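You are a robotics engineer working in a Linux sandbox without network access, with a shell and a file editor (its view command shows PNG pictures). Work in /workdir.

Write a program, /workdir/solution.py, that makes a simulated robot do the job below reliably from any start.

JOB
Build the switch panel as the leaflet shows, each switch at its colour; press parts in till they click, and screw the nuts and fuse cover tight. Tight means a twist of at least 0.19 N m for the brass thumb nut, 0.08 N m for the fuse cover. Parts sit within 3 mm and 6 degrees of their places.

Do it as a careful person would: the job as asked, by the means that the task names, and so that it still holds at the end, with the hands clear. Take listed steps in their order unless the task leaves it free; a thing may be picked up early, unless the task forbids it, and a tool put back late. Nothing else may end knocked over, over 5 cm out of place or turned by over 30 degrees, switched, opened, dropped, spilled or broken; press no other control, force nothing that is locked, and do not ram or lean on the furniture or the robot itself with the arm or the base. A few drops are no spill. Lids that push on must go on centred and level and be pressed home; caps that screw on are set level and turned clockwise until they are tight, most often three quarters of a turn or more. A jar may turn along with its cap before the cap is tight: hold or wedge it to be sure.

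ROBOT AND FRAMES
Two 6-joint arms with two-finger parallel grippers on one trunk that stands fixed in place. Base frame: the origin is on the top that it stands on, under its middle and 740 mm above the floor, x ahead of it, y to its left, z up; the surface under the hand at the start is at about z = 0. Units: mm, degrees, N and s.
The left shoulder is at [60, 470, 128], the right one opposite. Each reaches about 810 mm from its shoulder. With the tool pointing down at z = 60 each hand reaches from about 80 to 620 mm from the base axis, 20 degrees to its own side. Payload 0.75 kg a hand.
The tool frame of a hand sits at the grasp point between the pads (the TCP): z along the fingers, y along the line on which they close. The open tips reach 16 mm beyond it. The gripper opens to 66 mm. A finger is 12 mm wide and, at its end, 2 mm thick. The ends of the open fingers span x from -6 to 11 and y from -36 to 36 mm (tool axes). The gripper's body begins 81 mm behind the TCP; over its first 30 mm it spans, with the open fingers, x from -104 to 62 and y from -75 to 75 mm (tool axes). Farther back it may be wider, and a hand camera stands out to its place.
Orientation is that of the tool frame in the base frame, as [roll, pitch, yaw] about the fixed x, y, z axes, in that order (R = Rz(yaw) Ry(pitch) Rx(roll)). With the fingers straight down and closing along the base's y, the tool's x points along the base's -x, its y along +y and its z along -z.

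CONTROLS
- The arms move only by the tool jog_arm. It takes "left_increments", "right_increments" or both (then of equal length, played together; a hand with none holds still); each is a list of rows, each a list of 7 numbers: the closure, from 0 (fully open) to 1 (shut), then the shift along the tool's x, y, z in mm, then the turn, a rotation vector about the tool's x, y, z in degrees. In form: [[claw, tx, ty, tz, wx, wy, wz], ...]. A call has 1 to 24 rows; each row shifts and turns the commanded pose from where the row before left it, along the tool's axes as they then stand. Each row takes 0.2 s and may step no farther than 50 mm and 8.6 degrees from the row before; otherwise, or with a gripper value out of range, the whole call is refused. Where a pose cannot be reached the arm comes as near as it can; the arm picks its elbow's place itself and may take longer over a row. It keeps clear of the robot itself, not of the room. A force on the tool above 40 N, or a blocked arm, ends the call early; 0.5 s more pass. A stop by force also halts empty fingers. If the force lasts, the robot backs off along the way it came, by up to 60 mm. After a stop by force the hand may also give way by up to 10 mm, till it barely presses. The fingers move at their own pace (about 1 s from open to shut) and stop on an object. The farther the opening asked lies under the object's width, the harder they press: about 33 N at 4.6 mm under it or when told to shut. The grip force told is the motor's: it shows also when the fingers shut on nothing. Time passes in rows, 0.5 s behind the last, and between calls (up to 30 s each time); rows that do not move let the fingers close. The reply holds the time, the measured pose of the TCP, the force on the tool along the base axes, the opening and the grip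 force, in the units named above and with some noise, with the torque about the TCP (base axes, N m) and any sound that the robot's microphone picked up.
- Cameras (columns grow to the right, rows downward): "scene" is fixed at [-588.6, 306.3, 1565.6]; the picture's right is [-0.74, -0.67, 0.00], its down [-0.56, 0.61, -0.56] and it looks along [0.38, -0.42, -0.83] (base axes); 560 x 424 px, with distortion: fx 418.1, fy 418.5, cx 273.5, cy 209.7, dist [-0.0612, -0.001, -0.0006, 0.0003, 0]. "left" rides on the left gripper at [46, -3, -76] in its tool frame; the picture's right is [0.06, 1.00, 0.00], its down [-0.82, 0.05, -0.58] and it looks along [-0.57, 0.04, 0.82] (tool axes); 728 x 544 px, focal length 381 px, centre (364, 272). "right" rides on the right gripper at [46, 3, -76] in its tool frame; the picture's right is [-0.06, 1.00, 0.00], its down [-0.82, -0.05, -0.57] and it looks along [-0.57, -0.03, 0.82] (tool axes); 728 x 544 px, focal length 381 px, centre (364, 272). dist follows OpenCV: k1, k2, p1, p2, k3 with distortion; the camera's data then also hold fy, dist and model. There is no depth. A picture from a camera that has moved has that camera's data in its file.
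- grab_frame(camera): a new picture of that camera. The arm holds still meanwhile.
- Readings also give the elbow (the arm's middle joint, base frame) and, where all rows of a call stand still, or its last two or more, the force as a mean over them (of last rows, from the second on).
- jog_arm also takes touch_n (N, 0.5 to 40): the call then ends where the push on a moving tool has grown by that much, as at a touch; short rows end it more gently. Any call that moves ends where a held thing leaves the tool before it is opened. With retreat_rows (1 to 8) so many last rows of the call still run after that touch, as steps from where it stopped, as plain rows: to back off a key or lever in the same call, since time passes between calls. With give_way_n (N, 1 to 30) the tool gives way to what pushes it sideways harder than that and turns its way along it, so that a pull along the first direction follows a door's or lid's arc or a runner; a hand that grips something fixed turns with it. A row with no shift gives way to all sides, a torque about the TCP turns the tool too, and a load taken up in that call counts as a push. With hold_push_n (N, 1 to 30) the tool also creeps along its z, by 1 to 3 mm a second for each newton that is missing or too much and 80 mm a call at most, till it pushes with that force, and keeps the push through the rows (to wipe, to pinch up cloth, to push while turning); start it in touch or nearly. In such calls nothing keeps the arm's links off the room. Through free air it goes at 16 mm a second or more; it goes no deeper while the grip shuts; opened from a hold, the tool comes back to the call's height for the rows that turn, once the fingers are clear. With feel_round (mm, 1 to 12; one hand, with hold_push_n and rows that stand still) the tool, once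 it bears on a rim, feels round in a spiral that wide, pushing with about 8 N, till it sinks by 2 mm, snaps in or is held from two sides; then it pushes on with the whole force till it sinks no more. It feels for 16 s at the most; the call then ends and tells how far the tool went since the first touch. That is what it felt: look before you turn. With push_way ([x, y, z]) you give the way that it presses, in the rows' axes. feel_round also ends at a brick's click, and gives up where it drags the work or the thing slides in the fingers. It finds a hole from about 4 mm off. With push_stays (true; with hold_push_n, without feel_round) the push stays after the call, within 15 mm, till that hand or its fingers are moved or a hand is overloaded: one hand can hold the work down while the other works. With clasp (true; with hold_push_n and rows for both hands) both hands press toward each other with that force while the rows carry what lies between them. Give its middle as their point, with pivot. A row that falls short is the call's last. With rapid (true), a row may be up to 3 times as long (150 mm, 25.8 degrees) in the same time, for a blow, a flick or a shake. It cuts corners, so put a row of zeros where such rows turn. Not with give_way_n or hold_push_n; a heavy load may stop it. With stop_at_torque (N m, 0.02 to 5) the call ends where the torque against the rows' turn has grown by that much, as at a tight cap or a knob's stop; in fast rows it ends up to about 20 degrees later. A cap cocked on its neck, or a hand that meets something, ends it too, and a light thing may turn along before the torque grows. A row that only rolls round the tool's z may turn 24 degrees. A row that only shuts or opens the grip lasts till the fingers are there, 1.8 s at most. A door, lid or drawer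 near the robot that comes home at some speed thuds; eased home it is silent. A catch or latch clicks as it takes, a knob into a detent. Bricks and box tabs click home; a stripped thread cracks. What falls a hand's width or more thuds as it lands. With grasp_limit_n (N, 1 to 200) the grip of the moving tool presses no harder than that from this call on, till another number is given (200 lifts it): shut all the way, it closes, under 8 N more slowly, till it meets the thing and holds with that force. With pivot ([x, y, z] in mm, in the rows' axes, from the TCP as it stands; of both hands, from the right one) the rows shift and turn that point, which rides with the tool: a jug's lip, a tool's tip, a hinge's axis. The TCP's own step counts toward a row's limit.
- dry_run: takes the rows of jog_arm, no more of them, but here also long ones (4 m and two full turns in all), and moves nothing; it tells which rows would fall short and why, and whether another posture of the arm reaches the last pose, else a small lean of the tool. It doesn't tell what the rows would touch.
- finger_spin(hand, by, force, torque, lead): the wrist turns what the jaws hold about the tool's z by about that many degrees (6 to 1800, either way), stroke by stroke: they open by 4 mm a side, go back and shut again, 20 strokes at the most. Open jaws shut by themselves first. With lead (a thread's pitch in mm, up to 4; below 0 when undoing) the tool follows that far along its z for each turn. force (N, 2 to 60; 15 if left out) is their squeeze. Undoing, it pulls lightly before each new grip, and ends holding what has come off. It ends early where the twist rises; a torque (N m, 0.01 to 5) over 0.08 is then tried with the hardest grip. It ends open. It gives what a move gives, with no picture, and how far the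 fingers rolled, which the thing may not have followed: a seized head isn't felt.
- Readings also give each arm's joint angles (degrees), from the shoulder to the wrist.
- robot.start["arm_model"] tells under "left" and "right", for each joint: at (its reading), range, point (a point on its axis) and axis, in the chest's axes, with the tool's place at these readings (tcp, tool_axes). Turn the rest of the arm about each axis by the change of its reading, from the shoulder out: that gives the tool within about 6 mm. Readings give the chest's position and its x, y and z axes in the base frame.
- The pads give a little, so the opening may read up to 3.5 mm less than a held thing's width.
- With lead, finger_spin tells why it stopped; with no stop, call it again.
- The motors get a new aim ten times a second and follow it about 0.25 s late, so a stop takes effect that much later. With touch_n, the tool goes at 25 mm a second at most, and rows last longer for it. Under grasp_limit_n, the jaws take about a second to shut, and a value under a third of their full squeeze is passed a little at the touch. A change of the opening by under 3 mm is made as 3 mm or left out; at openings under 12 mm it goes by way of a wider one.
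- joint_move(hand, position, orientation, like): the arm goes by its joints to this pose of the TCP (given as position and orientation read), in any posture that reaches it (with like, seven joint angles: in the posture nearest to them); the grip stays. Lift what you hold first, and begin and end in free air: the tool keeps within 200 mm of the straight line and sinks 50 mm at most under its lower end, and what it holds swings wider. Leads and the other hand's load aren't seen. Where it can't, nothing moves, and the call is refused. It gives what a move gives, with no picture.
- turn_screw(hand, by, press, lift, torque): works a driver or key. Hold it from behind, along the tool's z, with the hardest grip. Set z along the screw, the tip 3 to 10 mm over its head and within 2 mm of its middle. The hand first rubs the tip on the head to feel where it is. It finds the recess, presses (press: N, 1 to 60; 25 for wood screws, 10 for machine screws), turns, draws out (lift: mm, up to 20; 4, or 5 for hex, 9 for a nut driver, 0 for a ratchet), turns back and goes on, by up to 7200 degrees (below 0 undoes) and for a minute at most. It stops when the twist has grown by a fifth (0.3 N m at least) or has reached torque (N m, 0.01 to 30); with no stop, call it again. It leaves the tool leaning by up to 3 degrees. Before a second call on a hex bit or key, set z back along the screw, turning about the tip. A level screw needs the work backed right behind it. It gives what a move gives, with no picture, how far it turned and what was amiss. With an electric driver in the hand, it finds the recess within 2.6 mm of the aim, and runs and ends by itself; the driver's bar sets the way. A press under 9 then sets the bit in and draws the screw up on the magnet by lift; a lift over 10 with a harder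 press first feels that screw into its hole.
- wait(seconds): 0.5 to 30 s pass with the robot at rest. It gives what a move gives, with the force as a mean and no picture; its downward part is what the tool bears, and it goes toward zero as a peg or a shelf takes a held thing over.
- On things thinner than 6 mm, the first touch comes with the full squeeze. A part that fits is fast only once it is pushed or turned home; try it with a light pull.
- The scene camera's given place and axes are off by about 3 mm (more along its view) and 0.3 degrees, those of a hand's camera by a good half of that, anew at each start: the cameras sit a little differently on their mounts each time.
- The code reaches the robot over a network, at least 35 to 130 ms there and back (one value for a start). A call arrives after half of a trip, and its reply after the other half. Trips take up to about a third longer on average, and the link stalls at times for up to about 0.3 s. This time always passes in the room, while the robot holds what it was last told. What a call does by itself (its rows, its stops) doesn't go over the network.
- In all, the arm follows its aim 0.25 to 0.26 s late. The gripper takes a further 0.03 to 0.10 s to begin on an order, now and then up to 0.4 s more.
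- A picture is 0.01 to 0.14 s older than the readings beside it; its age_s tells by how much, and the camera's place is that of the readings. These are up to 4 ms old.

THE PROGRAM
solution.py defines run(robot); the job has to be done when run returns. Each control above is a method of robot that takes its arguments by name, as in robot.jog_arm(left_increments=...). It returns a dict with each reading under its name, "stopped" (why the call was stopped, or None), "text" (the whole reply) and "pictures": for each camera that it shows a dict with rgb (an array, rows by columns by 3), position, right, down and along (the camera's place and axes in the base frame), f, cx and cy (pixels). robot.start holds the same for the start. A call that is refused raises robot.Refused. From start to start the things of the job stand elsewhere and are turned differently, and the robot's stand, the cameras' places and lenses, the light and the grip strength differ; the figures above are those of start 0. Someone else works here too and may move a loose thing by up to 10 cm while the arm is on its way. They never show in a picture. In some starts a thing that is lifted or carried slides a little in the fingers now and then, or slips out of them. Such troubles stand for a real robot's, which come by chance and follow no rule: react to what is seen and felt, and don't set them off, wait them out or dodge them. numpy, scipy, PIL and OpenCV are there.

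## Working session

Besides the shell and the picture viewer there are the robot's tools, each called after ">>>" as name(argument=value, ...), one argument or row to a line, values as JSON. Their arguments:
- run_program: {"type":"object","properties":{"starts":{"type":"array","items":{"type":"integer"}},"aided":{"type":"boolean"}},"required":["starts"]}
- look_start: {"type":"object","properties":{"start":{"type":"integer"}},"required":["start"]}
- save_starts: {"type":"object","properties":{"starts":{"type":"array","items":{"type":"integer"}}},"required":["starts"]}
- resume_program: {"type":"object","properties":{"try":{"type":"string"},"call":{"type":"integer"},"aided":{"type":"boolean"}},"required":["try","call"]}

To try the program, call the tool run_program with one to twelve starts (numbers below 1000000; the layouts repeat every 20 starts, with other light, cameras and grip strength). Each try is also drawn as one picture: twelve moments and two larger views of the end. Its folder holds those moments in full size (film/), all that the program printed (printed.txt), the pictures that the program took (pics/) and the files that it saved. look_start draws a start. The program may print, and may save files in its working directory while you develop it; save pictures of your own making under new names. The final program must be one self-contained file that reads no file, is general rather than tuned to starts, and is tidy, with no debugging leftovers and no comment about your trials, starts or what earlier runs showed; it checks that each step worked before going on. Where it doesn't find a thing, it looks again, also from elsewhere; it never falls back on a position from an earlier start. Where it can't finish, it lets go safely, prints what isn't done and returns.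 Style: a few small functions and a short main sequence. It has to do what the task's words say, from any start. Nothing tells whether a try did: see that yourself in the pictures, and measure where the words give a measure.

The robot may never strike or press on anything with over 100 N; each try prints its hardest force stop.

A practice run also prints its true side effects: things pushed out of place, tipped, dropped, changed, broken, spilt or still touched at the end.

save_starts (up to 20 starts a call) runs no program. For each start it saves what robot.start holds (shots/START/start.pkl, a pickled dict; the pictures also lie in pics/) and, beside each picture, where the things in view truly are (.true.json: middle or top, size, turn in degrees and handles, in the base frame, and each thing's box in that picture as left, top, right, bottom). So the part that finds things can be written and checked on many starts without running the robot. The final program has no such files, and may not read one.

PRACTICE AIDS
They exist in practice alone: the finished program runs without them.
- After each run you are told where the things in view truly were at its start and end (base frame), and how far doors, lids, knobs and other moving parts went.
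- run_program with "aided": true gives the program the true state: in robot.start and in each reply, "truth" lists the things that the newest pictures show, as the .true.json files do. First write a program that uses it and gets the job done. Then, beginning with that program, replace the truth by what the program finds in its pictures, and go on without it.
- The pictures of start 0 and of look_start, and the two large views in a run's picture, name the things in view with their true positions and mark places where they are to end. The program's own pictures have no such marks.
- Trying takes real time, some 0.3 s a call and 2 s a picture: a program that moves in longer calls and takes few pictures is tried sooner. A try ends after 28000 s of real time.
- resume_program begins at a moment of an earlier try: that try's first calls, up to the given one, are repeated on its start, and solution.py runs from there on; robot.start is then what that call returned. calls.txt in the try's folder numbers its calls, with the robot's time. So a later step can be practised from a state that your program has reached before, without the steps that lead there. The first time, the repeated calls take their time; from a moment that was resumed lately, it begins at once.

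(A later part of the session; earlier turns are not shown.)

View /workdir/pics/m.png

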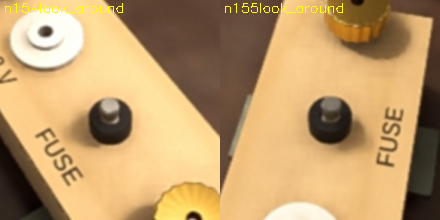

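```bash
cd /workdir && ls . src dev bak && cat mk && grep -n "def tighten" -A70 src/*.py | head -150
```

```text
.:
bak
dev
keep
lg
mk
mont.py
pics
runs
shots
solution.py
src
start0
tab.py
tab2.py

bak:
sol016.py
sol019.py
sol020.py
sol021_final.py

dev:
ba.pkl
ba.py
click.py
crop.py
dbg.py
ed.py
errfit.py
ev.py
fing.py
fing2.py
kin.py
load.py
mp.py
t_123.py
t_123b.py
t_123c.py
t_68.py
t_cal.py
t_clutter.py
t_col.py
t_cov.py
t_crops.py
t_dims.py
t_dims2.py
t_empty.py
t_find.py
t_la.py
t_load.py
t_match.py
t_mount.py
t_plan.py
t_plan2.py
t_q.py
t_rib.py
t_small.py
t_wide.py
tr.py
truecam.py
tw.py
tw2.py
vis0.py
vw.py
x1.py
x2.py
x3.py
x4.py
x5.py
x6.py
x7.py
x8.py
x9.py

src:
a_geometry.py
b_shapes.py
c_kit.py
d_vision.py
e_arm.py
f_motion.py
g_bench.py
h_find.py
i_handling.py
j_steps.py
#!/bin/bash
cd /workdir; if [ "$1" = final ]; then cat src/*.py > solution.py; else cat src/*.py dev/dbg.py $@ > solution.py; fi; python -m pyflakes solution.py 2>/dev/null | head; python -c "import ast;ast.parse(open('solution.py').read())"
src/j_steps.py:248:def tighten(arm, torque):
src/j_steps.py-249-    """Turn on in small steps until the twist is well above the torque or the fingers slip. Gives the twist reached."""
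src/j_steps.py-250-    twists, peak, step = [], 0, 15 * torque
src/j_steps.py-251-    for _ in range(int(60 / step)):
src/j_steps.py-252-        arm.jog(arm.spun(step, 1.5))
src/j_steps.py-253-        twists.append(arm.twist - WRIST_FRICTION)
src/j_steps.py-254-        peak = max(peak, sum(twists[-3:]) / 3)
src/j_steps.py-255-        if peak > torque + TWIST_MARGIN or peak > max(torque, twists[-1] + 0.08):
src/j_steps.py-256-            break
src/j_steps.py-257-    return peak
src/j_steps.py-258-
src/j_steps.py-259-
src/j_steps.py-260-def screw(bench, part):
src/j_steps.py-261-    """Screw the part down and tighten it, taking it at another place where the fingers slip early."""
src/j_steps.py-262-    poses = [part.seat @ pointing(Z * (part.grip + 2 + TIP[2]), yaw) for yaw in range(0, 360, 30)]
src/j_steps.py-263-    arm, tool = best_stance(bench, part, poses, part.size[0] + 11)
src/j_steps.py-264-    bench.travel(arm, shifted(tool, Z * 30))
src/j_steps.py-265-    run_down(arm, part)
src/j_steps.py-266-    twist = 0
src/j_steps.py-267-    for spin in (-40, -50, -60):
src/j_steps.py-268-        arm.ease_to(arm.joints)
src/j_steps.py-269-        regrip(arm, part, spin)
src/j_steps.py-270-        twist = max(twist, tighten(arm, part.torque))
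src/j_steps.py-271-        part.fast = twist > part.torque
src/j_steps.py-272-        if not part.torque / 4 < twist <= part.torque + TWIST_MARGIN:
src/j_steps.py-273-            break
src/j_steps.py-274-    print(f"{part.name}: twist {twist:.2f} N m")
src/j_steps.py-275-    release(arm)
src/j_steps.py-276-
src/j_steps.py-277-
src/j_steps.py-278-# ---------------------------------------------------------------- the job
src/j_steps.py-279-
src/j_steps.py-280-def advance(bench, part):
src/j_steps.py-281-    """Look where the part is and take the next step with it."""
src/j_steps.py-282-    locate(bench, part)
src/j_steps.py-283-    if part.home:
src/j_steps.py-284-        part.fitted, part.pose[2, 3] = True, part.seat[2, 3]
src/j_steps.py-285-    elif part.proud < part.started:
src/j_steps.py-286-        (screw if part.torque else press)(bench, part)
src/j_steps.py-287-    else:
src/j_steps.py-288-        part.fast = False
src/j_steps.py-289-        grip, goal, final = choose_move(bench, part)
src/j_steps.py-290-        pick(bench, grip)
src/j_steps.py-291-        (insert if final else set_down)(bench, grip.arm, goal)
src/j_steps.py-292-
src/j_steps.py-293-
src/j_steps.py-294-def install(bench, part):
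src/j_steps.py-295-    bench.current = part
src/j_steps.py-296-    for _ in range(14):
src/j_steps.py-297-        clicks = [arm.clicks for arm in bench.arms]
src/j_steps.py-298-        try:
src/j_steps.py-299-            advance(bench, part)
src/j_steps.py-300-        except Trouble as trouble:
src/j_steps.py-301-            print(f"{part.name}: {trouble}")
src/j_steps.py-302-            recover(bench)
src/j_steps.py-303-        part.fast |= part.snaps and clicks != [arm.clicks for arm in bench.arms]
src/j_steps.py-304-        if part.fitted:
src/j_steps.py-305-            return
src/j_steps.py-306-    raise Stuck(f"the {part.name} could not be fitted")
src/j_steps.py-307-
src/j_steps.py-308-
src/j_steps.py-309-def withdraw(bench):
src/j_steps.py-310-    """Put down what is still held and take the working hand away from the panel."""
src/j_steps.py-311-    if bench.busy:
src/j_steps.py-312-        if bench.busy.held:
src/j_steps.py-313-            recover(bench)
src/j_steps.py-314-        bench.park(bench.busy)
src/j_steps.py-315-
src/j_steps.py-316-
src/j_steps.py-317-def run(robot):
src/j_steps.py-318-    bench = Bench(robot)
```

```bash
cd /workdir; wc -l src/*
```

```text
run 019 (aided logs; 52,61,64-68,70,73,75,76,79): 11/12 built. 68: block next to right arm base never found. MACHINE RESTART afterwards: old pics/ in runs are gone
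close_views: 3 distances; withdraw(). next: unaided dev run 020 on 100-111
run 020 (UNAIDED dev build; 100-111): 12/12 built, no side effects
tighten w/ regrip retries, fuse started 11; FINAL build (bak/sol021_final.py) -> run 021 on 112-123
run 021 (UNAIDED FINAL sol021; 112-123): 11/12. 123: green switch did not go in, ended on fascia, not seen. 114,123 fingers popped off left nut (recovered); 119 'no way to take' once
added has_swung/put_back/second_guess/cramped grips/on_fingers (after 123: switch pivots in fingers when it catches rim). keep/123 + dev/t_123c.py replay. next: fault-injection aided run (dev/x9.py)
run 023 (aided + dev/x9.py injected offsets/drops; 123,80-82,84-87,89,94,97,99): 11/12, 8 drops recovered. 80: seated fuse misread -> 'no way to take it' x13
   75 src/a_geometry.py
  155 src/b_shapes.py
   92 src/c_kit.py
  173 src/d_vision.py
  127 src/e_arm.py
  111 src/f_motion.py
  148 src/g_bench.py
  214 src/h_find.py
  122 src/i_handling.py
  329 src/j_steps.py
 1546 total
```

```bash
cd /workdir && cat src/j_steps.py src/e_arm.py
```

```text
# ---------------------------------------------------------------- moving parts

def check_grip(arm, width):
    if abs(arm.gap + 1.2 - width) > min(4, width / 2):
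        raise Trouble(f"the {arm.side} hand does not hold it")


def clear_way(tool):
    """The most upright direction in which the fingers slide off what they hold."""
    return unit(Z - tool[:3, 1] * tool[2, 1])


def pick(bench, grip):
    """Come down on the part, checking on the way that it is still there, and lift it."""
    arm, part = grip.arm, grip.part
    tool = part.pose @ grip.pose
    up = clear_way(tool)
    part.tried_grips.append(tool)
    bench.travel(arm, shifted(tool, up * 50))
    arm.open(grip.opening(grip.room))
    for height in (22, 0):
        fit = Fit([bench.look(arm)], [part], part.centre, spread((2, 2, 0.2), (0.1, 0.1, 3)), bench.things())
        if fit.quality < 0.3 or norm(fit.twist[:3]) > 4:
            raise Trouble("it has moved")
        part.pose = fit.motion @ part.pose
        tool = part.pose @ grip.pose
        arm.move(shifted(tool, up * height), 10)
        if arm.load < 14:
            arm.settle(shifted(tool, up * height), 0.7)
        if arm.load > 14 or norm(arm.pose[:3, 3] - tool[:3, 3] - up * height) > 4.5:
            raise Trouble("the hand does not get at it")
    arm.open(0)
    check_grip(arm, grip.width)
    arm.held, arm.hold, arm.width = part, inv(arm.pose) @ part.pose, grip.width
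    arm.hold[1, 3] -= apply(arm.hold, part.middle)[1]
    arm.move(shifted(tool, up * 40), 10)


def hand_views(arm, views):
    """The views as seen in the tool's frame."""
    views = [copy.copy(view) for view in views]
    for view in views:
        view.camera, view.free = nudged(arm.mount, arm.errors[12:]), view.between_fingers
    return views


def sight_load(arm, views):
    """Measure how the held part sits in the fingers; behind it, the views show different things."""
    check_grip(arm, arm.width)
    load, views = [arm.held.at(arm.hold)], hand_views(arm, views)
    firm, sliding = spread((1, 0.5, 1), (0.5, 1.5, 0.5)), spread((1.5, 0.5, 4), (1, 6, 1))
    near = Fit(views, load, PAD, firm)
    slid = max((Fit(views, load, PAD, sliding, (), (2, 1.2), wide_fit(view, load, PAD, sliding, ()).twist)
                for view in views), key=lambda fit: fit.evidence)
    fit = slid if slid.evidence > 1.15 * near.evidence + 5 and slid.quality > near.quality else near
    arm.hold = fit.motion @ arm.hold
    return norm(fit.twist[:3]) + norm(fit.twist[3:]) / 3


def has_swung(bench, arm):
    """Lift the held part and see whether it has swung round between the fingers; if so, note how it sits now."""
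    views = []
    for _ in range(2):
        arm.move(shifted(arm.pose, Z * 8), 5)
        views += hand_views(arm, [bench.look(arm)])
    load, swinging = [arm.held.at(arm.hold)], spread((2.5, 0.5, 3), (1, 40, 1))
    fit = max((Fit(views, load, PAD, swinging, (), (8, 5, 2.5, 1.2), np.r_[0, 0, 0, Y * turn])
               for turn in range(-72, 73, 12)), key=lambda fit: fit.evidence)
    swung = fit.quality > 0.5 and abs(fit.twist[4]) > 8
    if swung:
        arm.hold = fit.motion @ arm.hold
    return swung


def sight_panel(bench, arm, view):
    """Measure where the panel stands in its jig, and where on it the held part's host is."""
    panel, host = [bench.housing] + [part for part in bench.parts if part.fitted], arm.held.host
    for things, play in ((panel, 1), ([host], 0.2 * (host is not bench.housing) + 0.001)):
        freedom = spread((play, play, 0.001), (0.001, 0.001, 0.4 * play))
        fit = Fit([view], things, host.pose[:3, 3], freedom, panel + [arm.held.at(arm.pose @ arm.hold)])
        for thing in things:
            thing.pose = fit.motion @ thing.pose if fit.quality > 0.4 else thing.pose


def lower(arm, tool):
    """Lower the tool toward a pose until it rests on something. Gives the height that is left."""
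    height = arm.pose[2, 3] - tool[2, 3]
    while True:
        height -= 3
        arm.move(shifted(tool, Z * height), 1.5, free=False)
        left = arm.pose[2, 3] - tool[2, 3]
        if (left > height + 1.5 and arm.load > 4) or left > height + 9 or left < -4:
            return left


def feel(arm, tool, left, wiggle):
    """Bear lightly on a rim and circle ever wider until the held part sinks in."""
    base = arm.bear(shifted(tool, Z * left), 4)
    for radius in (1, 2, 3, 4):
        turn = np.linspace(0, 2 * np.pi, 18)
        steps = np.c_[np.cos(turn), np.sin(turn), wiggle * np.sin(3 * turn)] * (radius + turn[:, None] / 6.3 - 0.5)
        arm.jog([base + arm.wrist_step(step) for step in steps])
        if arm.pose[2, 3] - tool[2, 3] < left - 1.5:
            return True
    return False


def release(arm):
    """Let go where the part rests, and lift the open hand clear."""
    arm.ease_to(arm.joints)
    if arm.held:
        arm.held.pose, arm.held = arm.pose @ arm.hold, None
    arm.open(arm.gap + 8)
    arm.move(shifted(arm.pose, clear_way(arm.pose) * max(25, 75 - arm.pose[2, 3] + TIP[2])), 10)
    arm.open(66)


def set_down(bench, arm, goal):
    bench.travel(arm, shifted(goal, Z * 25) @ inv(arm.hold))
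    sight_load(arm, [bench.look(arm)])
    tool = goal @ inv(arm.hold)
    arm.settle(shifted(tool, Z * 18), 0.6)
    arm.move(shifted(tool, Z * 6), 4)
    lower(arm, tool)
    release(arm)


def line_up(bench, arm, turn, height):
    """Hold the part exactly over its seat at that height, and give the tool's pose with the part seated."""
    part, views = arm.held, []
    for above in (21, 12, 2, 12, 2):
        arm.settle(shifted(part.seat @ turn, Z * (height + above)) @ inv(arm.hold), 1 + above / 12)
        views.append(bench.look(arm))
        if views[1:]:
            change = sight_load(arm, views[-2:])
            sight_panel(bench, arm, views[-1])
            if above == 2 and change < 1.5:
                break
    tool = part.seat @ turn @ inv(arm.hold)
    arm.settle(shifted(tool, Z * height), 0.4)
    return tool


def insert(bench, arm, goal):
    """Bring the held part into its seat, feeling for the way where it catches, and leave it there."""
    part = arm.held
    in_bay = part.host is bench.housing and part.offset[2, 3] < 10
    turn, height = inv(part.seat) @ goal, (32 if in_bay else part.entry) + 3
    bench.travel(arm, shifted(goal, Z * (height + 21)) @ inv(arm.hold))
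    for attempt in range(3):
        tool = line_up(bench, arm, turn, height)
        for _ in range(3):
            left = lower(arm, tool)
            on_fingers = left < part.entry - 3 and bench.gaps(apply(arm.pose, hand_points(arm.gap))).min() < 1
            if left < part.started + 0.7 * attempt * in_bay or on_fingers and part.round:
                return release(arm)
            if not feel(arm, tool, left, 0 if part.round else 0.4):
                break
        arm.move(shifted(arm.pose, Z * (height + 5 - left)), 5)
        if part.round and has_swung(bench, arm):
            strain, goal = easiest_goal(bench, arm, [part.seat])
            if strain > DETOUR:
                break
            turn = inv(part.seat) @ goal
            bench.travel(arm, shifted(goal, Z * (height + 21)) @ inv(arm.hold))
    raise Trouble("it does not go in")


def put_back(bench, arm):
    """Set the held part down where it was taken from or, if it has swung too far for that, on a free place."""
    part = arm.held
    strain, goal = easiest_goal(bench, arm, [part.pose]) if part.round else (0, part.pose)
    if strain == np.inf:
        hanging = [pose for spot in free_spots(bench, part, [[arm]])[:3]
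                   for pose in turned(on_board(part, frame(spot, DOWN @ arm.hold[:3, :3])), range(0, 360, 60))]
        _, goal = easiest_goal(bench, arm, [part.pose, *hanging])
    set_down(bench, arm, goal)


def recover(bench):
    """After a mishap: put back what is still held, and get the hand clear."""
    arm = bench.busy
    if arm is None:
        return
    if arm.held and arm.gap > arm.width / 2 and "left the tool" not in arm.reply["text"]:
        with contextlib.suppress(Trouble):
            arm.move(shifted(arm.pose, Z * 40), 8)
            return put_back(bench, arm)
    with contextlib.suppress(Trouble):
        release(arm)


# ---------------------------------------------------------------- fastening

WRIST_FRICTION = 0.07
TWIST_MARGIN = 0.06


def best_stance(bench, part, poses, gap):
    """The arm and the tool pose among these that strain least."""
    strain, arm, pose = min(((bench.strain(arm, pose, gap, part) + 2 * (arm is not bench.busy), arm, pose)
                             for arm in bench.arms for pose in poses), key=first)
    if strain == np.inf:
        raise Trouble("its seat is out of reach")
    return arm, pose


def press(bench, part):
    """Press on the part with the fingertips, harder and harder until it clicks if it is of that kind."""
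    gap, height = part.pressed
    poses = [part.pose @ pointing(Z * height, yaw, pitch) @ frame(-TIP)
             for yaw in range(0, 360, 30 if part.round else 90) for pitch in (0, -10, 10, -20, 20, -30)]
    arm, tool = best_stance(bench, part, poses, gap)
    bench.travel(arm, shifted(tool, Z * max(25, 92 - tool[2, 3])))
    arm.open(gap)
    arm.settle(shifted(tool, Z * max(8, 92 - tool[2, 3])), 0.7)
    arm.settle(shifted(tool, Z * 6), 0.7)
    clicks = arm.clicks
    lower(arm, tool)
    for force in range(8, 45 if part.snaps else 9, 4):
        if arm.clicks == clicks and arm.load < 33:
            arm.ease_to(arm.bear(shifted(tool, Z * (arm.pose[2, 3] - tool[2, 3])), force))
    part.fast |= not part.snaps
    release(arm)


def regrip(arm, part, spin):
    """Take a fresh grip on a screwed part, with the wrist turned to this angle and its axis on the thread's."""
    arm.open(part.size[0] + 11)
    joints = arm.joints_for(part.seat @ pointing(Z * (part.grip + 2 + TIP[2])))
    joints[5] = spin * arm.sign
    arm.jog(arm.spun((joints[5] - arm.joints[5]) * arm.sign, 22))
    arm.settle(arm.tool_at(joints), 0.6)
    arm.open(0)
    check_grip(arm, part.size[0])


def run_down(arm, part):
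    """Turn the part clockwise, stroke by stroke, until it resists."""
    for _ in range(10):
        regrip(arm, part, -160)
        if not arm.jog(arm.spun(312, 13), stop_at_torque=0.08) or arm.twist > WRIST_FRICTION + 0.06:
            return


def tighten(arm, torque):
    """Turn on in small steps until the twist is well above the torque or the fingers slip. Gives the twist reached."""
    twists, peak, step = [], 0, 15 * torque
    for _ in range(int(60 / step)):
        arm.jog(arm.spun(step, 1.5))
        twists.append(arm.twist - WRIST_FRICTION)
        peak = max(peak, sum(twists[-3:]) / 3)
        if peak > torque + TWIST_MARGIN or peak > max(torque, twists[-1] + 0.08):
            break
    return peak


def screw(bench, part):
    """Screw the part down and tighten it, taking it at another place where the fingers slip early."""
    poses = [part.seat @ pointing(Z * (part.grip + 2 + TIP[2]), yaw) for yaw in range(0, 360, 30)]
    arm, tool = best_stance(bench, part, poses, part.size[0] + 11)
    bench.travel(arm, shifted(tool, Z * 30))
    run_down(arm, part)
    twist = 0
    for spin in (-40, -50, -60):
        arm.ease_to(arm.joints)
        regrip(arm, part, spin)
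        twist = max(twist, tighten(arm, part.torque))
        part.fast = twist > part.torque
        if not part.torque / 4 < twist <= part.torque + TWIST_MARGIN:
            break
    print(f"{part.name}: twist {twist:.2f} N m")
    release(arm)


# ---------------------------------------------------------------- the job

def advance(bench, part):
    """Look where the part is and take the next step with it."""
    locate(bench, part)
    if part.home:
        part.fitted, part.pose[2, 3] = True, part.seat[2, 3]
    elif part.proud < part.started:
        (screw if part.torque else press)(bench, part)
    else:
        part.fast = False
        grip, goal, final = choose_move(bench, part)
        pick(bench, grip)
        (insert if final else set_down)(bench, grip.arm, goal)


def install(bench, part):
    bench.current = part
    for _ in range(14):
        clicks = [arm.clicks for arm in bench.arms]
        try:
            advance(bench, part)
        except Trouble as trouble:
            print(f"{part.name}: {trouble}")
            recover(bench)
        part.fast |= part.snaps and clicks != [arm.clicks for arm in bench.arms]
        if part.fitted:
            return
    raise Stuck(f"the {part.name} could not be fitted")


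def withdraw(bench):
    """Put down what is still held and take the working hand away from the panel."""
    if bench.busy:
        if bench.busy.held:
            recover(bench)
        bench.park(bench.busy)


def run(robot):
    bench = Bench(robot)
    try:
        for arm in bench.arms:
            bench.park(arm)
        take_stock(bench)
        for part in bench.parts:
            install(bench, part)
        print("The panel is built.")
    except (Stuck, Trouble, robot.Refused) as trouble:
        print(f"Stopped: {trouble}. Not done:", ", ".join(part.name for part in bench.parts if not part.fitted))
    with contextlib.suppress(Trouble, robot.Refused):
        withdraw(bench)


# ---------------------------------------------------------------- arms

class Trouble(Exception):
    """A step did not work out and may be tried again."""


class Stuck(Exception):
    """The job cannot go on."""


class Chain:
    """The geometry of one arm, and its calibration against the board. Joint angles are in degrees."""

    def __init__(self, start, side):
        model = start["arm_model"][side]
        points = np.array(model["point"]) + start["chest position"]
        self.shoulder, self.sign = points[1], np.sign(model["axis"][0][2])
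        upper = points[3] - points[1]
        self.upper, self.fore = norm(upper), norm(points[5] - points[3])
        self.hand = norm(np.subtract(model["tcp"], model["point"][5]))
        outward = rot(Z * self.sign * model["at"][0]) @ X
        self.crank = np.degrees(np.arctan2(upper @ outward, upper[2])) - model["at"][1]
        self.limits = np.delete(model["range"], 2, 0) + (4.0, -4.0)
        self.limits[2, 0], self.limits[3], self.limits[4, 0] = self.crank + 23, (-110, 110), 10
        self.reported_mount = inv(self.read_pose(start, side)) @ self.camera_pose(start["pictures"][side])
        self.mount = self.reported_mount
        # The base's twist in the board frame, the joints' offsets and the twist of the camera on its mount.
        self.errors = np.r_[-X * WORK_DISTANCE, np.zeros(15)]
        self.doubt = np.diag(np.r_[60, 60, 5, 0.5, 0.5, 3, 1.5, 1, 1.5, 4, 4, 4, [0.5] * 3, [0.25] * 3] ** 2)

    @staticmethod
    def read_pose(reply, side):
        axes = Rotation.from_euler("xyz", reply[side + "_orientation"], degrees=True).as_matrix()
        return frame(reply[side + "_position"], axes)

    @staticmethod
    def camera_pose(picture):
        axes = np.transpose([picture["right"], picture["down"], picture["along"]])
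        return frame(picture["position"], Rotation.from_matrix(axes).as_matrix())

    def forward(self, joints):
        """The tool's pose as the robot reads it."""
        upper = rot(Z * self.sign * joints[0]) @ rot(Y * (joints[1] + self.crank))
        fore = upper @ rot(Y * (joints[2] - self.crank))
        hand = fore @ rot(Z * self.sign * joints[3]) @ rot(Y * joints[4]) @ rot(Z * self.sign * joints[5])
        return frame(self.shoulder + self.upper * upper[:, 2] + self.fore * fore[:, 2] + self.hand * hand[:, 2], hand)

    def inverse(self, pose):
        wrist = pose[:3, 3] - self.hand * pose[:3, 2] - self.shoulder
        stretch = (wrist @ wrist - self.upper ** 2 - self.fore ** 2) / (2 * self.upper * self.fore)
        bend = np.arccos(np.clip(stretch, -1, 1))
        lean = np.arctan2(norm(wrist[:2]), wrist[2])
        lean -= np.arctan2(self.fore * np.sin(bend), self.upper + self.fore * np.cos(bend))
        bearing, lean, bend = np.degrees([np.arctan2(wrist[1], wrist[0]), lean, bend])
        hand = (rot(Z * bearing) @ rot(Y * (lean + bend))).T @ pose[:3, :3]
        roll, spin = np.degrees([np.arctan2(hand[1, 2], hand[0, 2]), np.arctan2(hand[2, 1], -hand[2, 0])])
        return np.array([self.sign * bearing, lean - self.crank, bend + self.crank,
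                         self.sign * roll, angle(hand[:, 2], Z), self.sign * spin])

    def tool_at(self, joints, errors=None):
        """The tool's true pose in the board frame."""
        errors = self.errors if errors is None else errors
        return nudged(frame(), errors[:6]) @ self.forward(joints + errors[6:12])

    def camera_at(self, joints, errors=None):
        errors = self.errors if errors is None else errors
        return self.tool_at(joints, errors) @ nudged(self.mount, errors[12:])

    def joints_for(self, pose):
        return self.inverse(inv(nudged(frame(), self.errors[:6])) @ pose) - self.errors[6:12]

    def leeway(self, pose):
        """By how many degrees the joints stay within their limits at this pose."""
        joints = self.joints_for(pose)
        return min((joints - self.limits[:, 0]).min(), (self.limits[:, 1] - joints).min())

    def reaches(self, point):
        return self.leeway(frame((*point[:2], 85), DOWN)) > 0

    def jacobian(self, joints):
        pose = self.tool_at(joints)
        return np.array([twist_between(pose, self.tool_at(joints + 0.01 * axis)) * 100 for axis in np.eye(6)]).T

    @property
    def foot(self):
        return apply(nudged(frame(), self.errors[:6]), self.shoulder * (1, 1, 0))

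    def find_mount(self, picture, gap):
        """Correct the camera's place on the hand by where its picture shows the fingers."""
        view = View(picture, None, self.reported_mount, gap)
        view.free[4:-4, 4:-4] = True
        fingers = [Thing("fingers", finger_edges(gap), frame())]
        fit = max((Fit([view], fingers, 16 * Z, spread(3, 0.01), widths=(6, 3, 1.2), twist=np.r_[shift, np.zeros(4)])
                   for shift in grid((-3, 0, 3), (-3, 0, 3))), key=lambda fit: fit.quality)
        if fit.quality > 0.68:
            self.mount = inv(fit.motion) @ self.reported_mount

    def calibrate(self, view, landmarks, blockers):
        """Place the view by the landmarks it shows, and refine the arm's errors with it (a Kalman step).

        Where they do not fit, the board may have slid: it is sought farther and farther off.
        """
        view.camera = self.camera_at(view.joints)
        pivot = view.camera[:3, 3]
        slopes = np.array([twist_between(view.camera, self.camera_at(view.joints, self.errors + 0.01 * axis)) * -100
                           for axis in np.eye(18)]).T
        trials = []
        for attempt, slide in enumerate((0.03, 2, 5, 12)):
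            doubt = self.doubt + np.diag(np.r_[1, 1, 0, 0, 0, 0.05, np.zeros(12)]) * slide ** 2
            covariance = slopes @ doubt @ slopes.T + spread(0.2, 0.05)
            if attempt or np.trace(covariance[3:, 3:]) > 0.3:
                fit = wide_fit(view, landmarks, pivot, covariance, blockers, attempt)
            else:
                fit = Fit([view], landmarks, pivot, covariance, blockers, (4, 2, 1.2))
            trials.append((fit.quality - 0.1 * bool(attempt), fit, doubt, covariance))
            if fit.quality > 0.7 or fit.count < 150:
                break
        quality, fit, doubt, covariance = max(trials, key=first)
        if quality > 0.5 and fit.count > 60:
            gain, information = doubt @ slopes.T, fit.information
            self.errors = self.errors + gain @ np.linalg.solve(covariance, fit.twist)
            doubt = doubt - gain @ np.linalg.solve(information @ covariance + np.eye(6), information) @ gain.T
            self.doubt = (doubt + doubt.T) / 2
            view.camera = inv(fit.motion) @ view.camera
        return fit
```

```bash
cd /workdir && cat src/c_kit.py src/f_motion.py src/g_bench.py
```

```text
# ---------------------------------------------------------------- the kit

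WORK_DISTANCE = 320
BOARD_TOP = 15
BOARD_HALF = np.array([160, 360])
SWITCH_POCKETS = ((-60, 215, 19), (-60, 265, 19), (-60, 315, 19))
SWITCH_HOLES = (96, 64, 32)


class Thing:
    def __init__(self, name, shape, pose=None):
        self.name, self.shape, self.pose = name, shape, pose

    def at(self, pose):
        return Thing(self.name, self.shape, pose)

    def hulls(self):
        return [apply(self.pose, hull) for hull in self.shape.hulls()]


class Part(Thing):
    """A part of the panel. Its origin is the middle of its foot.

    seat: where it belongs, along and above its host. entry: how far above that it first meets the panel.
    grip: the height down to which the fingers take it. lean: how far they may lean while they put it in.
    pressed: the opening and the height at which they press it home. pocket: where the board has a place for it.
    """

    def __init__(self, name, shape, host, seat, entry, grip, pressed=None, lean=20,
                 snaps=False, torque=0, tone=None, pocket=None):
        super().__init__(name, shape, frame(pocket) if pocket else None)
        self.host, self.offset, self.entry, self.grip = host, frame((0, *seat)), entry, grip
        self.pressed, self.lean, self.snaps, self.torque, self.tone = pressed, lean, snaps, torque, tone
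        self.corners = np.vstack(shape.hulls())
        self.size, self.round = np.ptp(self.corners, axis=0), not shape.boxes
        self.middle = Z * min(self.corners[:, 2].max() / 2, 16)
        self.started = np.clip(7.5, entry - 14, entry - 2)  # From this height over its seat it may be let go.
        self.fast, self.fitted, self.tried_grips = False, False, []

    @property
    def seat(self):
        return self.host.pose @ self.offset

    @property
    def centre(self):
        return apply(self.pose, self.middle)

    @property
    def proud(self):
        """How far the part stands above its seat; infinite where it does not stand over it."""
        local = inv(self.seat) @ self.pose
        square = self.round or abs(local[0, 1]) < 0.1
        return local[2, 3] if square and norm(apply(local, self.middle)[:2]) < 2.8 and local[2, 2] > 0.99 else np.inf

    @property
    def home(self):
        """Whether the part is down in its seat and, if it is of that kind, has clicked or come tight."""
        return self.proud < 2.2 if self.fast else self.proud < 1.3 and not (self.snaps or self.torque)


def kit(housing):
    """The parts in the leaflet's order."""
    block = Shape().box(0, 0, 37.5, 25.7, 0, 10.5, True)
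    for x, y in grid((-12.2, 0, 12.2), (-6.3, 6.3)):
        block.ring(x, y, 4.6, 10.5)
    unit_box = Shape().box(0, 0, 37.3, 33.3, 0, 22, True).tube(0, 0, 9, 22, 24, False).tube(0, 0, 6, 24, 50.7, False)
    driver = Shape().box(0, 0, 37.6, 49.6, 0, 14, True)
    for y in range(-16, 17, 4):
        driver.rect(0, y, 26, 1.5, 14)
    nut = Shape().tube(0, 0, 13.7, 0, 4).tube(0, 0, 23.8, 4, 13).ring(0, 0, 4.8, 13).ring(0, 0, 4.8, 0)
    switch = Shape().tube(0, 0, 19, 7, 20).tube(0, 0, 22.9, 20, 21.8).tube(0, 0, 15.8, 21.8, 25)
    knob = Shape().cone(24.4, 21.3, 16).ring(0, 0, 6.2, 0)
    outlet = Shape().tube(0, 0, 21.8, 0, 17.8).tube(0, 0, 27.9, 17.8, 20.8).tube(0, 0, 13.6, 20.8, 24.2)
    fuse = Shape().tube(0, 0, 5.9, 0, 32).ring(0, 0, 5.9, 26).ring(0, 0, 5.9, 6)
    cover = Shape().cone(22.4, 20.4, 19.8).ring(0, 0, 14.6, 0)
    dimmer = Part("dimmer", unit_box, housing, (-4, 6), 5, 8, (18, 22), tone="dark")
    fascia = Part("fascia", fascia_shape(), housing, (0, 38), 19, -3.5, (24, 6), 40, pocket=(50, 0, 37))
    return [Part("terminal block", block, housing, (-64, 6), 5, 4.5, (6, 10.5), snaps=True, tone="warm"),
            dimmer,
            Part("LED driver", driver, housing, (70, 6), 5, 5.5, (18, 14), tone="light"),
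            fascia,
            Part("left nut", nut, housing, (131, 44), 9, 3, lean=0, torque=0.19, tone="warm"),
            Part("right nut", nut, housing, (-131, 44), 9, 3, lean=0, torque=0.19, tone="warm"),
            *(Part(colour + " switch", switch, fascia, (hole, -14), 13, 16.5, (4, 25), 50, True, pocket=pocket)
              for colour, hole, pocket in zip(("red", "green", "blue"), SWITCH_HOLES, SWITCH_POCKETS)),
            Part("knob", knob, dimmer, (0, 39), 12, 4, (4, 16), snaps=True, tone="light"),
            Part("outlet", outlet.ring(0, 0, 5.5, 24.2), fascia, (-42, -12), 18, 14.5, (4, 24), snaps=True,
                 tone="light", pocket=(-110, -215, 21)),
            Part("fuse", fuse, fascia, (-86, -11), 25, 21, (0, 32), 50, pocket=(-110, -268, 19)),
            Part("fuse cover", cover, fascia, (-86, 6), 16, 6, lean=0, torque=0.08, tone="dark")]


class Arm(Chain):
    """Moves one arm, allowing for the friction and softness of its joints."""

    PLAY = np.array([0.37, 0.62, 0.5, 0.17, 0.15, 0.3])
    SAG = np.array([0, 0.9, 0.5, 0, 0, 0])
    STIFFNESS = np.array([3, 5.9, 5, 1.5, 1.45, 1])

    def __init__(self, robot, side):
        super().__init__(robot.start, side)
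        self.robot, self.side, self.closure = robot, side, 0.0
        self.held, self.hold, self.width, self.clicks = None, None, 0, 0
        self.note(robot.start)
        self.aim = self.joints

    @property
    def pose(self):
        return self.tool_at(self.joints)

    def note(self, reply):
        self.reply, self.gap = reply, reply[self.side + "_finger_gap"]
        self.joints = self.inverse(self.read_pose(reply, self.side))
        self.load, self.twist = reply[self.side + "_contact_force"][2], reply[self.side + "_moment"][2]
        self.clicks += any(sound in reply["text"].partition("heard:")[2] for sound in ("snap", "click"))

    def rows(self, start, aim):
        """The rows of jog_arm that take the motors from one set of joint angles to another."""
        step = inv(self.forward(start - self.SAG)) @ self.forward(aim - self.SAG)
        if norm(step[:3, 3]) > 48 or norm(rotvec(step)) > (8.4 if (aim - start)[:5].any() else 23):
            return self.rows(start, (start + aim) / 2) + self.rows((start + aim) / 2, aim)
        return [np.r_[self.closure, step[:3, 3], rotvec(step)].tolist()]

    def jog(self, aims, **options):
        """Lead the motors through these joint angles. Tells whether they got to the end."""
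        rows = [row for start, aim in zip([self.aim, *aims], aims) for row in self.rows(start, aim)]
        self.aim = aims[-1]
        for begin in range(0, len(rows), 24):
            self.note(self.robot.jog_arm(**{self.side + "_increments": rows[begin:begin + 24]}, **options))
            if self.reply["stopped"]:
                self.aim = self.joints + self.SAG
                if "stop_at_torque" in options and "torque" in self.reply["stopped"]:
                    return False
                raise Trouble(f"the {self.side} arm stopped: {self.reply['stopped']}")
        return True

    def follow(self, path, free=True):
        """Take the joints along a path, each motor leading its joint by its play. In free air, learn from the miss."""
        far = abs(np.array(path) - self.joints).max() > 8
        goal, aims, driven = self.joints, [self.aim], np.zeros(6, bool)
        for joints in path:
            due = abs(joints - goal) > 0.06
            aims.append(np.where(due, joints + np.sign(joints - goal) * self.PLAY, aims[-1]))
            goal, driven = np.where(due, joints, goal), driven | due
        self.jog(aims[1:])
        self.aim = self.aim + free * (1 if far else 0.5) * driven * (self.joints - goal)

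    def line(self, start, goal, step=25, ease=True):
        """Joint angles along a straight line, in steps of so many mm that get shorter toward the end."""
        twist = twist_between(start, goal)
        length = max(norm(twist[:3]), norm(twist[3:]) * step / 6, 0.01)
        left = [0.0]
        while left[-1] < length:
            left.append(left[-1] + (min(step, 1 + 1.2 * left[-1]) if ease else step))
        return [self.joints_for(nudged(start, twist * (1 - rest / left[-1]))) for rest in left[-2::-1]]

    def move(self, goal, step=25, free=True):
        self.follow(self.line(self.pose, goal, step), free)

    def settle(self, goal, within):
        """Bring the tool exactly over the goal; the wrist alone takes out the last millimetres."""
        for attempt in range(10):
            miss = twist_between(self.pose, goal)
            if attempt and self.load > 9:
                return
            if norm(miss[:2]) > 3 or abs(miss[2]) > 1 + within or norm(miss[3:]) > 1 + within:
                self.move(goal)
            elif norm(miss[:2]) > within or abs(miss[5]) > within:
                self.follow([self.joints + self.wrist_step(miss[[0, 1, 5]])])
            else:
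                return

    def wrist_step(self, step):
        """The change of the joints by which the wrist alone shifts the tool in x and y and turns it about z."""
        slopes = self.jacobian(self.joints)[[0, 1, 5], 3:]
        return np.r_[0, 0, 0, np.linalg.solve(slopes.T @ slopes + 0.01 * np.eye(3), slopes.T @ step)]

    def bear(self, pose, force):
        """The aim at which the tool, standing at this pose, presses straight down with that force."""
        joints = self.joints_for(pose)
        strain = -force * np.degrees(self.jacobian(joints)[2]) / 1000 / self.STIFFNESS
        return joints + strain + self.PLAY * np.tanh(strain / 0.1)

    def spun(self, turn, step):
        """The aims that turn the tool clockwise about its own axis, in steps of at most so many degrees."""
        turns = np.linspace(0, turn, int(np.ceil(abs(turn) / step + 1e-9 * (not turn))) + 1)[1:]
        return self.aim + np.outer(turns, np.eye(6)[5] * self.sign)

    def ease_to(self, aim):
        self.jog(np.linspace(self.aim, aim, 4)[1:])

    def open(self, gap):
        self.closure = float(np.clip(1 - gap / 66, 0, 1))
        self.jog([self.aim] * 2)

    def picture(self):
        picture = self.robot.grab_frame(camera=self.side)["pictures"][self.side]
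        self.joints = self.inverse(self.camera_pose(picture) @ inv(self.reported_mount))
        if self.mount is self.reported_mount:
            self.find_mount(picture, self.gap)
        return View(picture, self.joints, self.mount, self.gap)


# ---------------------------------------------------------------- the bench

# Where the left hand's camera looks in a survey (the right one's mirrors it): x, y, yaw, pitch and distance.
SURVEY = ((-20, 110, -30, 15, 340), (-20, 60, -80, 0, 250), (-30, 100, 10, -10, 220), (125, 40, -55, 25, 260),
          (125, 160, -35, 25, 260), (100, 300, 0, 25, 300), (-40, 330, 20, 25, 300), (-150, 250, -80, 25, 300),
          (-150, 80, -70, 25, 280))


def pointing(position, yaw=0, pitch=0):
    """A tool pose with the fingers down, pitched so that the camera looks more steeply, and turned."""
    return frame(position, rot(Z * yaw) @ rot(Y * pitch) @ DOWN)


class Bench:
    """All that is known about the work, in the frame of the board: x ahead, y to the left, z up from the table."""

    def __init__(self, robot):
        self.arms = [Arm(robot, "left"), Arm(robot, "right")]
        self.board = Thing("board", board_shape(), frame())
        self.housing = Thing("housing", housing_shape(), frame((-65, 0, BOARD_TOP)))
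        self.parts = kit(self.housing)
        self.fascia = next(part for part in self.parts if part.name == "fascia")
        self.busy, self.current, self.surveys = None, None, 0

    def things(self, but=None):
        held = [arm.held for arm in self.arms]
        return [self.board, self.housing] + [
            part for part in self.parts if part.pose is not None and part is not but and part not in held]

    def landmarks(self):
        return [thing for thing in (self.board, self.housing, self.fascia) if thing is not self.current]

    def vacant(self, part, pose):
        """Whether there is room for the part at this pose."""
        points = apply(pose, part.middle + 0.6 * (np.vstack([part.corners, part.middle]) - part.middle))
        return all(thing.shape.distance(apply(inv(thing.pose), points)) > 0 for thing in self.things(part))

    def stands(self, room=0):
        """The feet of the arms, with some room around them, and the post between them."""
        shape, post = Shape(), np.mean([arm.errors[:2] for arm in self.arms], 0)
        shape.tubes = [(*arm.foot[:2], radius, 0, top)
                       for arm in self.arms for radius, top in ((105, 30), (75 + room, 190))]
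        shape.tubes += [(*post, radius, 0, top) for radius, top in ((54, 70), (42, 135), (30, 900))]
        return shape

    def gaps(self, points, but=None):
        """The distances from the points to the table, the leaflet, the robot's stands and each thing."""
        x, _, z = points.T
        gaps = [z.min(), (0.9 * np.maximum(168 + 0.45 * z - x, z - 280)).min(), self.stands(32).distance(points)]
        for thing in self.things(but):
            local = apply(inv(thing.pose), points)
            if thing in (self.board, self.housing, self.fascia) or norm(local).min() < 70:
                gaps.append(thing.shape.distance(local[local[:, 2] < 70]))
        return np.array(gaps)

    def strain(self, arm, pose, gap, but=None, hover=50):
        """How awkward a tool pose is; infinite where it is out of reach or the hand would touch something."""
        lean = angle(pose[:3, 2], -Z)
        if lean > 62 or (leeway := arm.leeway(pose)) < 0 or arm.leeway(shifted(pose, Z * hover)) < 0:
            return np.inf
        gaps = self.gaps(apply(pose, hand_points(gap)), but)
        if gaps.min() < 0.5:
            return np.inf
        wrist = arm.joints_for(pose)[[3, 5]] / (60, 130)
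        return (lean / 25) ** 2 + wrist @ wrist + 3 * np.exp(-leeway / 5) + 8 * np.exp(-gaps / 3).sum()

    def route(self, arm, goal, height):
        """Joint angles for going up to that height, across and down to the goal."""
        ends = (shifted(pose, Z * max(height - pose[2, 3], 0)) for pose in (arm.pose, goal))
        a, b = (arm.joints_for(pose).clip(*arm.limits.T) for pose in ends)
        across = np.linspace(a, b, 2 + int(abs(b - a) @ (1.6, 1.3, 1.3, 0.8, 0.8, 0.8) / 7))
        return [*arm.line(arm.pose, arm.tool_at(a), ease=False), *across[1:], *arm.line(arm.tool_at(b), goal)]

    def travel(self, arm, goal):
        """Take the tool to the goal over all that stands on the table, with the other arm out of the way."""
        if self.busy not in (None, arm):
            self.park(self.busy)
        self.busy = arm
        body = hand_points(arm.gap)
        if arm.held:
            body = np.vstack([body, *(apply(arm.hold, hull) for hull in arm.held.shape.hulls())])
        needed = min(20, *(self.gaps(apply(pose, body)).min() - 2 for pose in (arm.pose, goal)))
        for height in (0, 110, 135, 160, 200, 250):
            path = self.route(arm, goal, height)
            if all(self.gaps(apply(arm.tool_at(joints), body)).min() > needed for joints in path):
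                break
        arm.follow(path)

    def park(self, arm):
        self.travel(arm, pointing(arm.foot + (240, 0, 260)))
        self.busy = None

    def look(self, arm):
        """A picture from the arm's camera, placed by the board and what stands on it."""
        view, load = arm.picture(), [arm.held.at(arm.pose @ arm.hold)] if arm.held else []
        arm.calibrate(view, self.landmarks(), self.things() + load)
        return view

    def viewpoint(self, arm, point, yaw, pitch, distance):
        """The tool pose for looking at a point from that side and distance, if the arm can take it."""
        pose = pointing(point, yaw, pitch) @ frame(-apply(arm.mount, Z * distance))
        return [pose] if arm.leeway(pose) > 2 and self.gaps(apply(pose, hand_points(66))).min() > 18 else []

    def close_views(self, part, count):
        """Pictures of a part from sides that show much of it and lie well apart."""
        points, choices, views = apply(part.pose, (part.corners + part.middle) / 2 + 3 * Z), [], []
        for arm, yaw, pitch in itertools.product(self.arms, range(-150, 151, 15), (-10, 5, 20)):
            poses = (pose for distance in (180, 230, 290)
                     for pose in self.viewpoint(arm, part.centre, yaw, pitch, distance + part.size[1] / 5))
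            for pose in itertools.islice(poses, 1):
                eye = apply(pose, arm.mount[:3, 3])
                hidden = np.any([thing.shape.hides(apply(inv(thing.pose), eye), apply(inv(thing.pose), points))
                                 for thing in self.things(part)], 0).mean()
                cost = 2 * hidden + 0.1 * self.strain(arm, pose, 66, hover=0) + abs(pitch - 10) / 100
                choices.append((cost + norm(eye - part.centre) / 120, arm, pose, eye - part.centre))
        for _ in range(min(count, len(choices))):
            _, arm, pose, taken = min(choices, key=lambda choice: choice[0] + 0.5 * (choice[1] is not self.busy))
            self.travel(arm, pose)
            views.append(self.look(arm))
            choices = [(cost + 2 * np.exp(-angle(side, taken) / 25), *rest, side) for cost, *rest, side in choices]
        return views

    def survey_half(self, arm):
        """Pictures of the arm's half of the table, each time from other places. They calibrate the arm, too."""
        side, views = 1 if arm.side == "left" else -1, []
        change = np.random.default_rng(self.surveys).uniform(-1, 1, (len(SURVEY), 5)) * (50, 50, 35, 8, 40)
        for x, y, yaw, pitch, distance in SURVEY + change * bool(self.surveys):
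            poses = [pose for less in (0, 10, 20, 30, 45)
                     for pose in self.viewpoint(arm, (x, side * y, BOARD_TOP), side * yaw, pitch - less, distance)]
            if poses:
                self.travel(arm, poses[0])
                views.append(self.look(arm))
        arm.doubt = np.diag(np.r_[[0.5] * 12, [0.25] * 3, [0.06] * 3])
        fits = [arm.calibrate(view, self.landmarks(), self.things()) for view in views * 2]
        if sum(fit.quality > 0.55 for fit in fits) <= len(views):
            raise Stuck("the board is not to be seen")
        return views

    def survey(self):
        left, right = self.arms
        views = self.survey_half(left)
        if not self.surveys:
            right.errors[:3] = left.errors[:3]
        views += self.survey_half(right)
        self.surveys += 1
        return views
```

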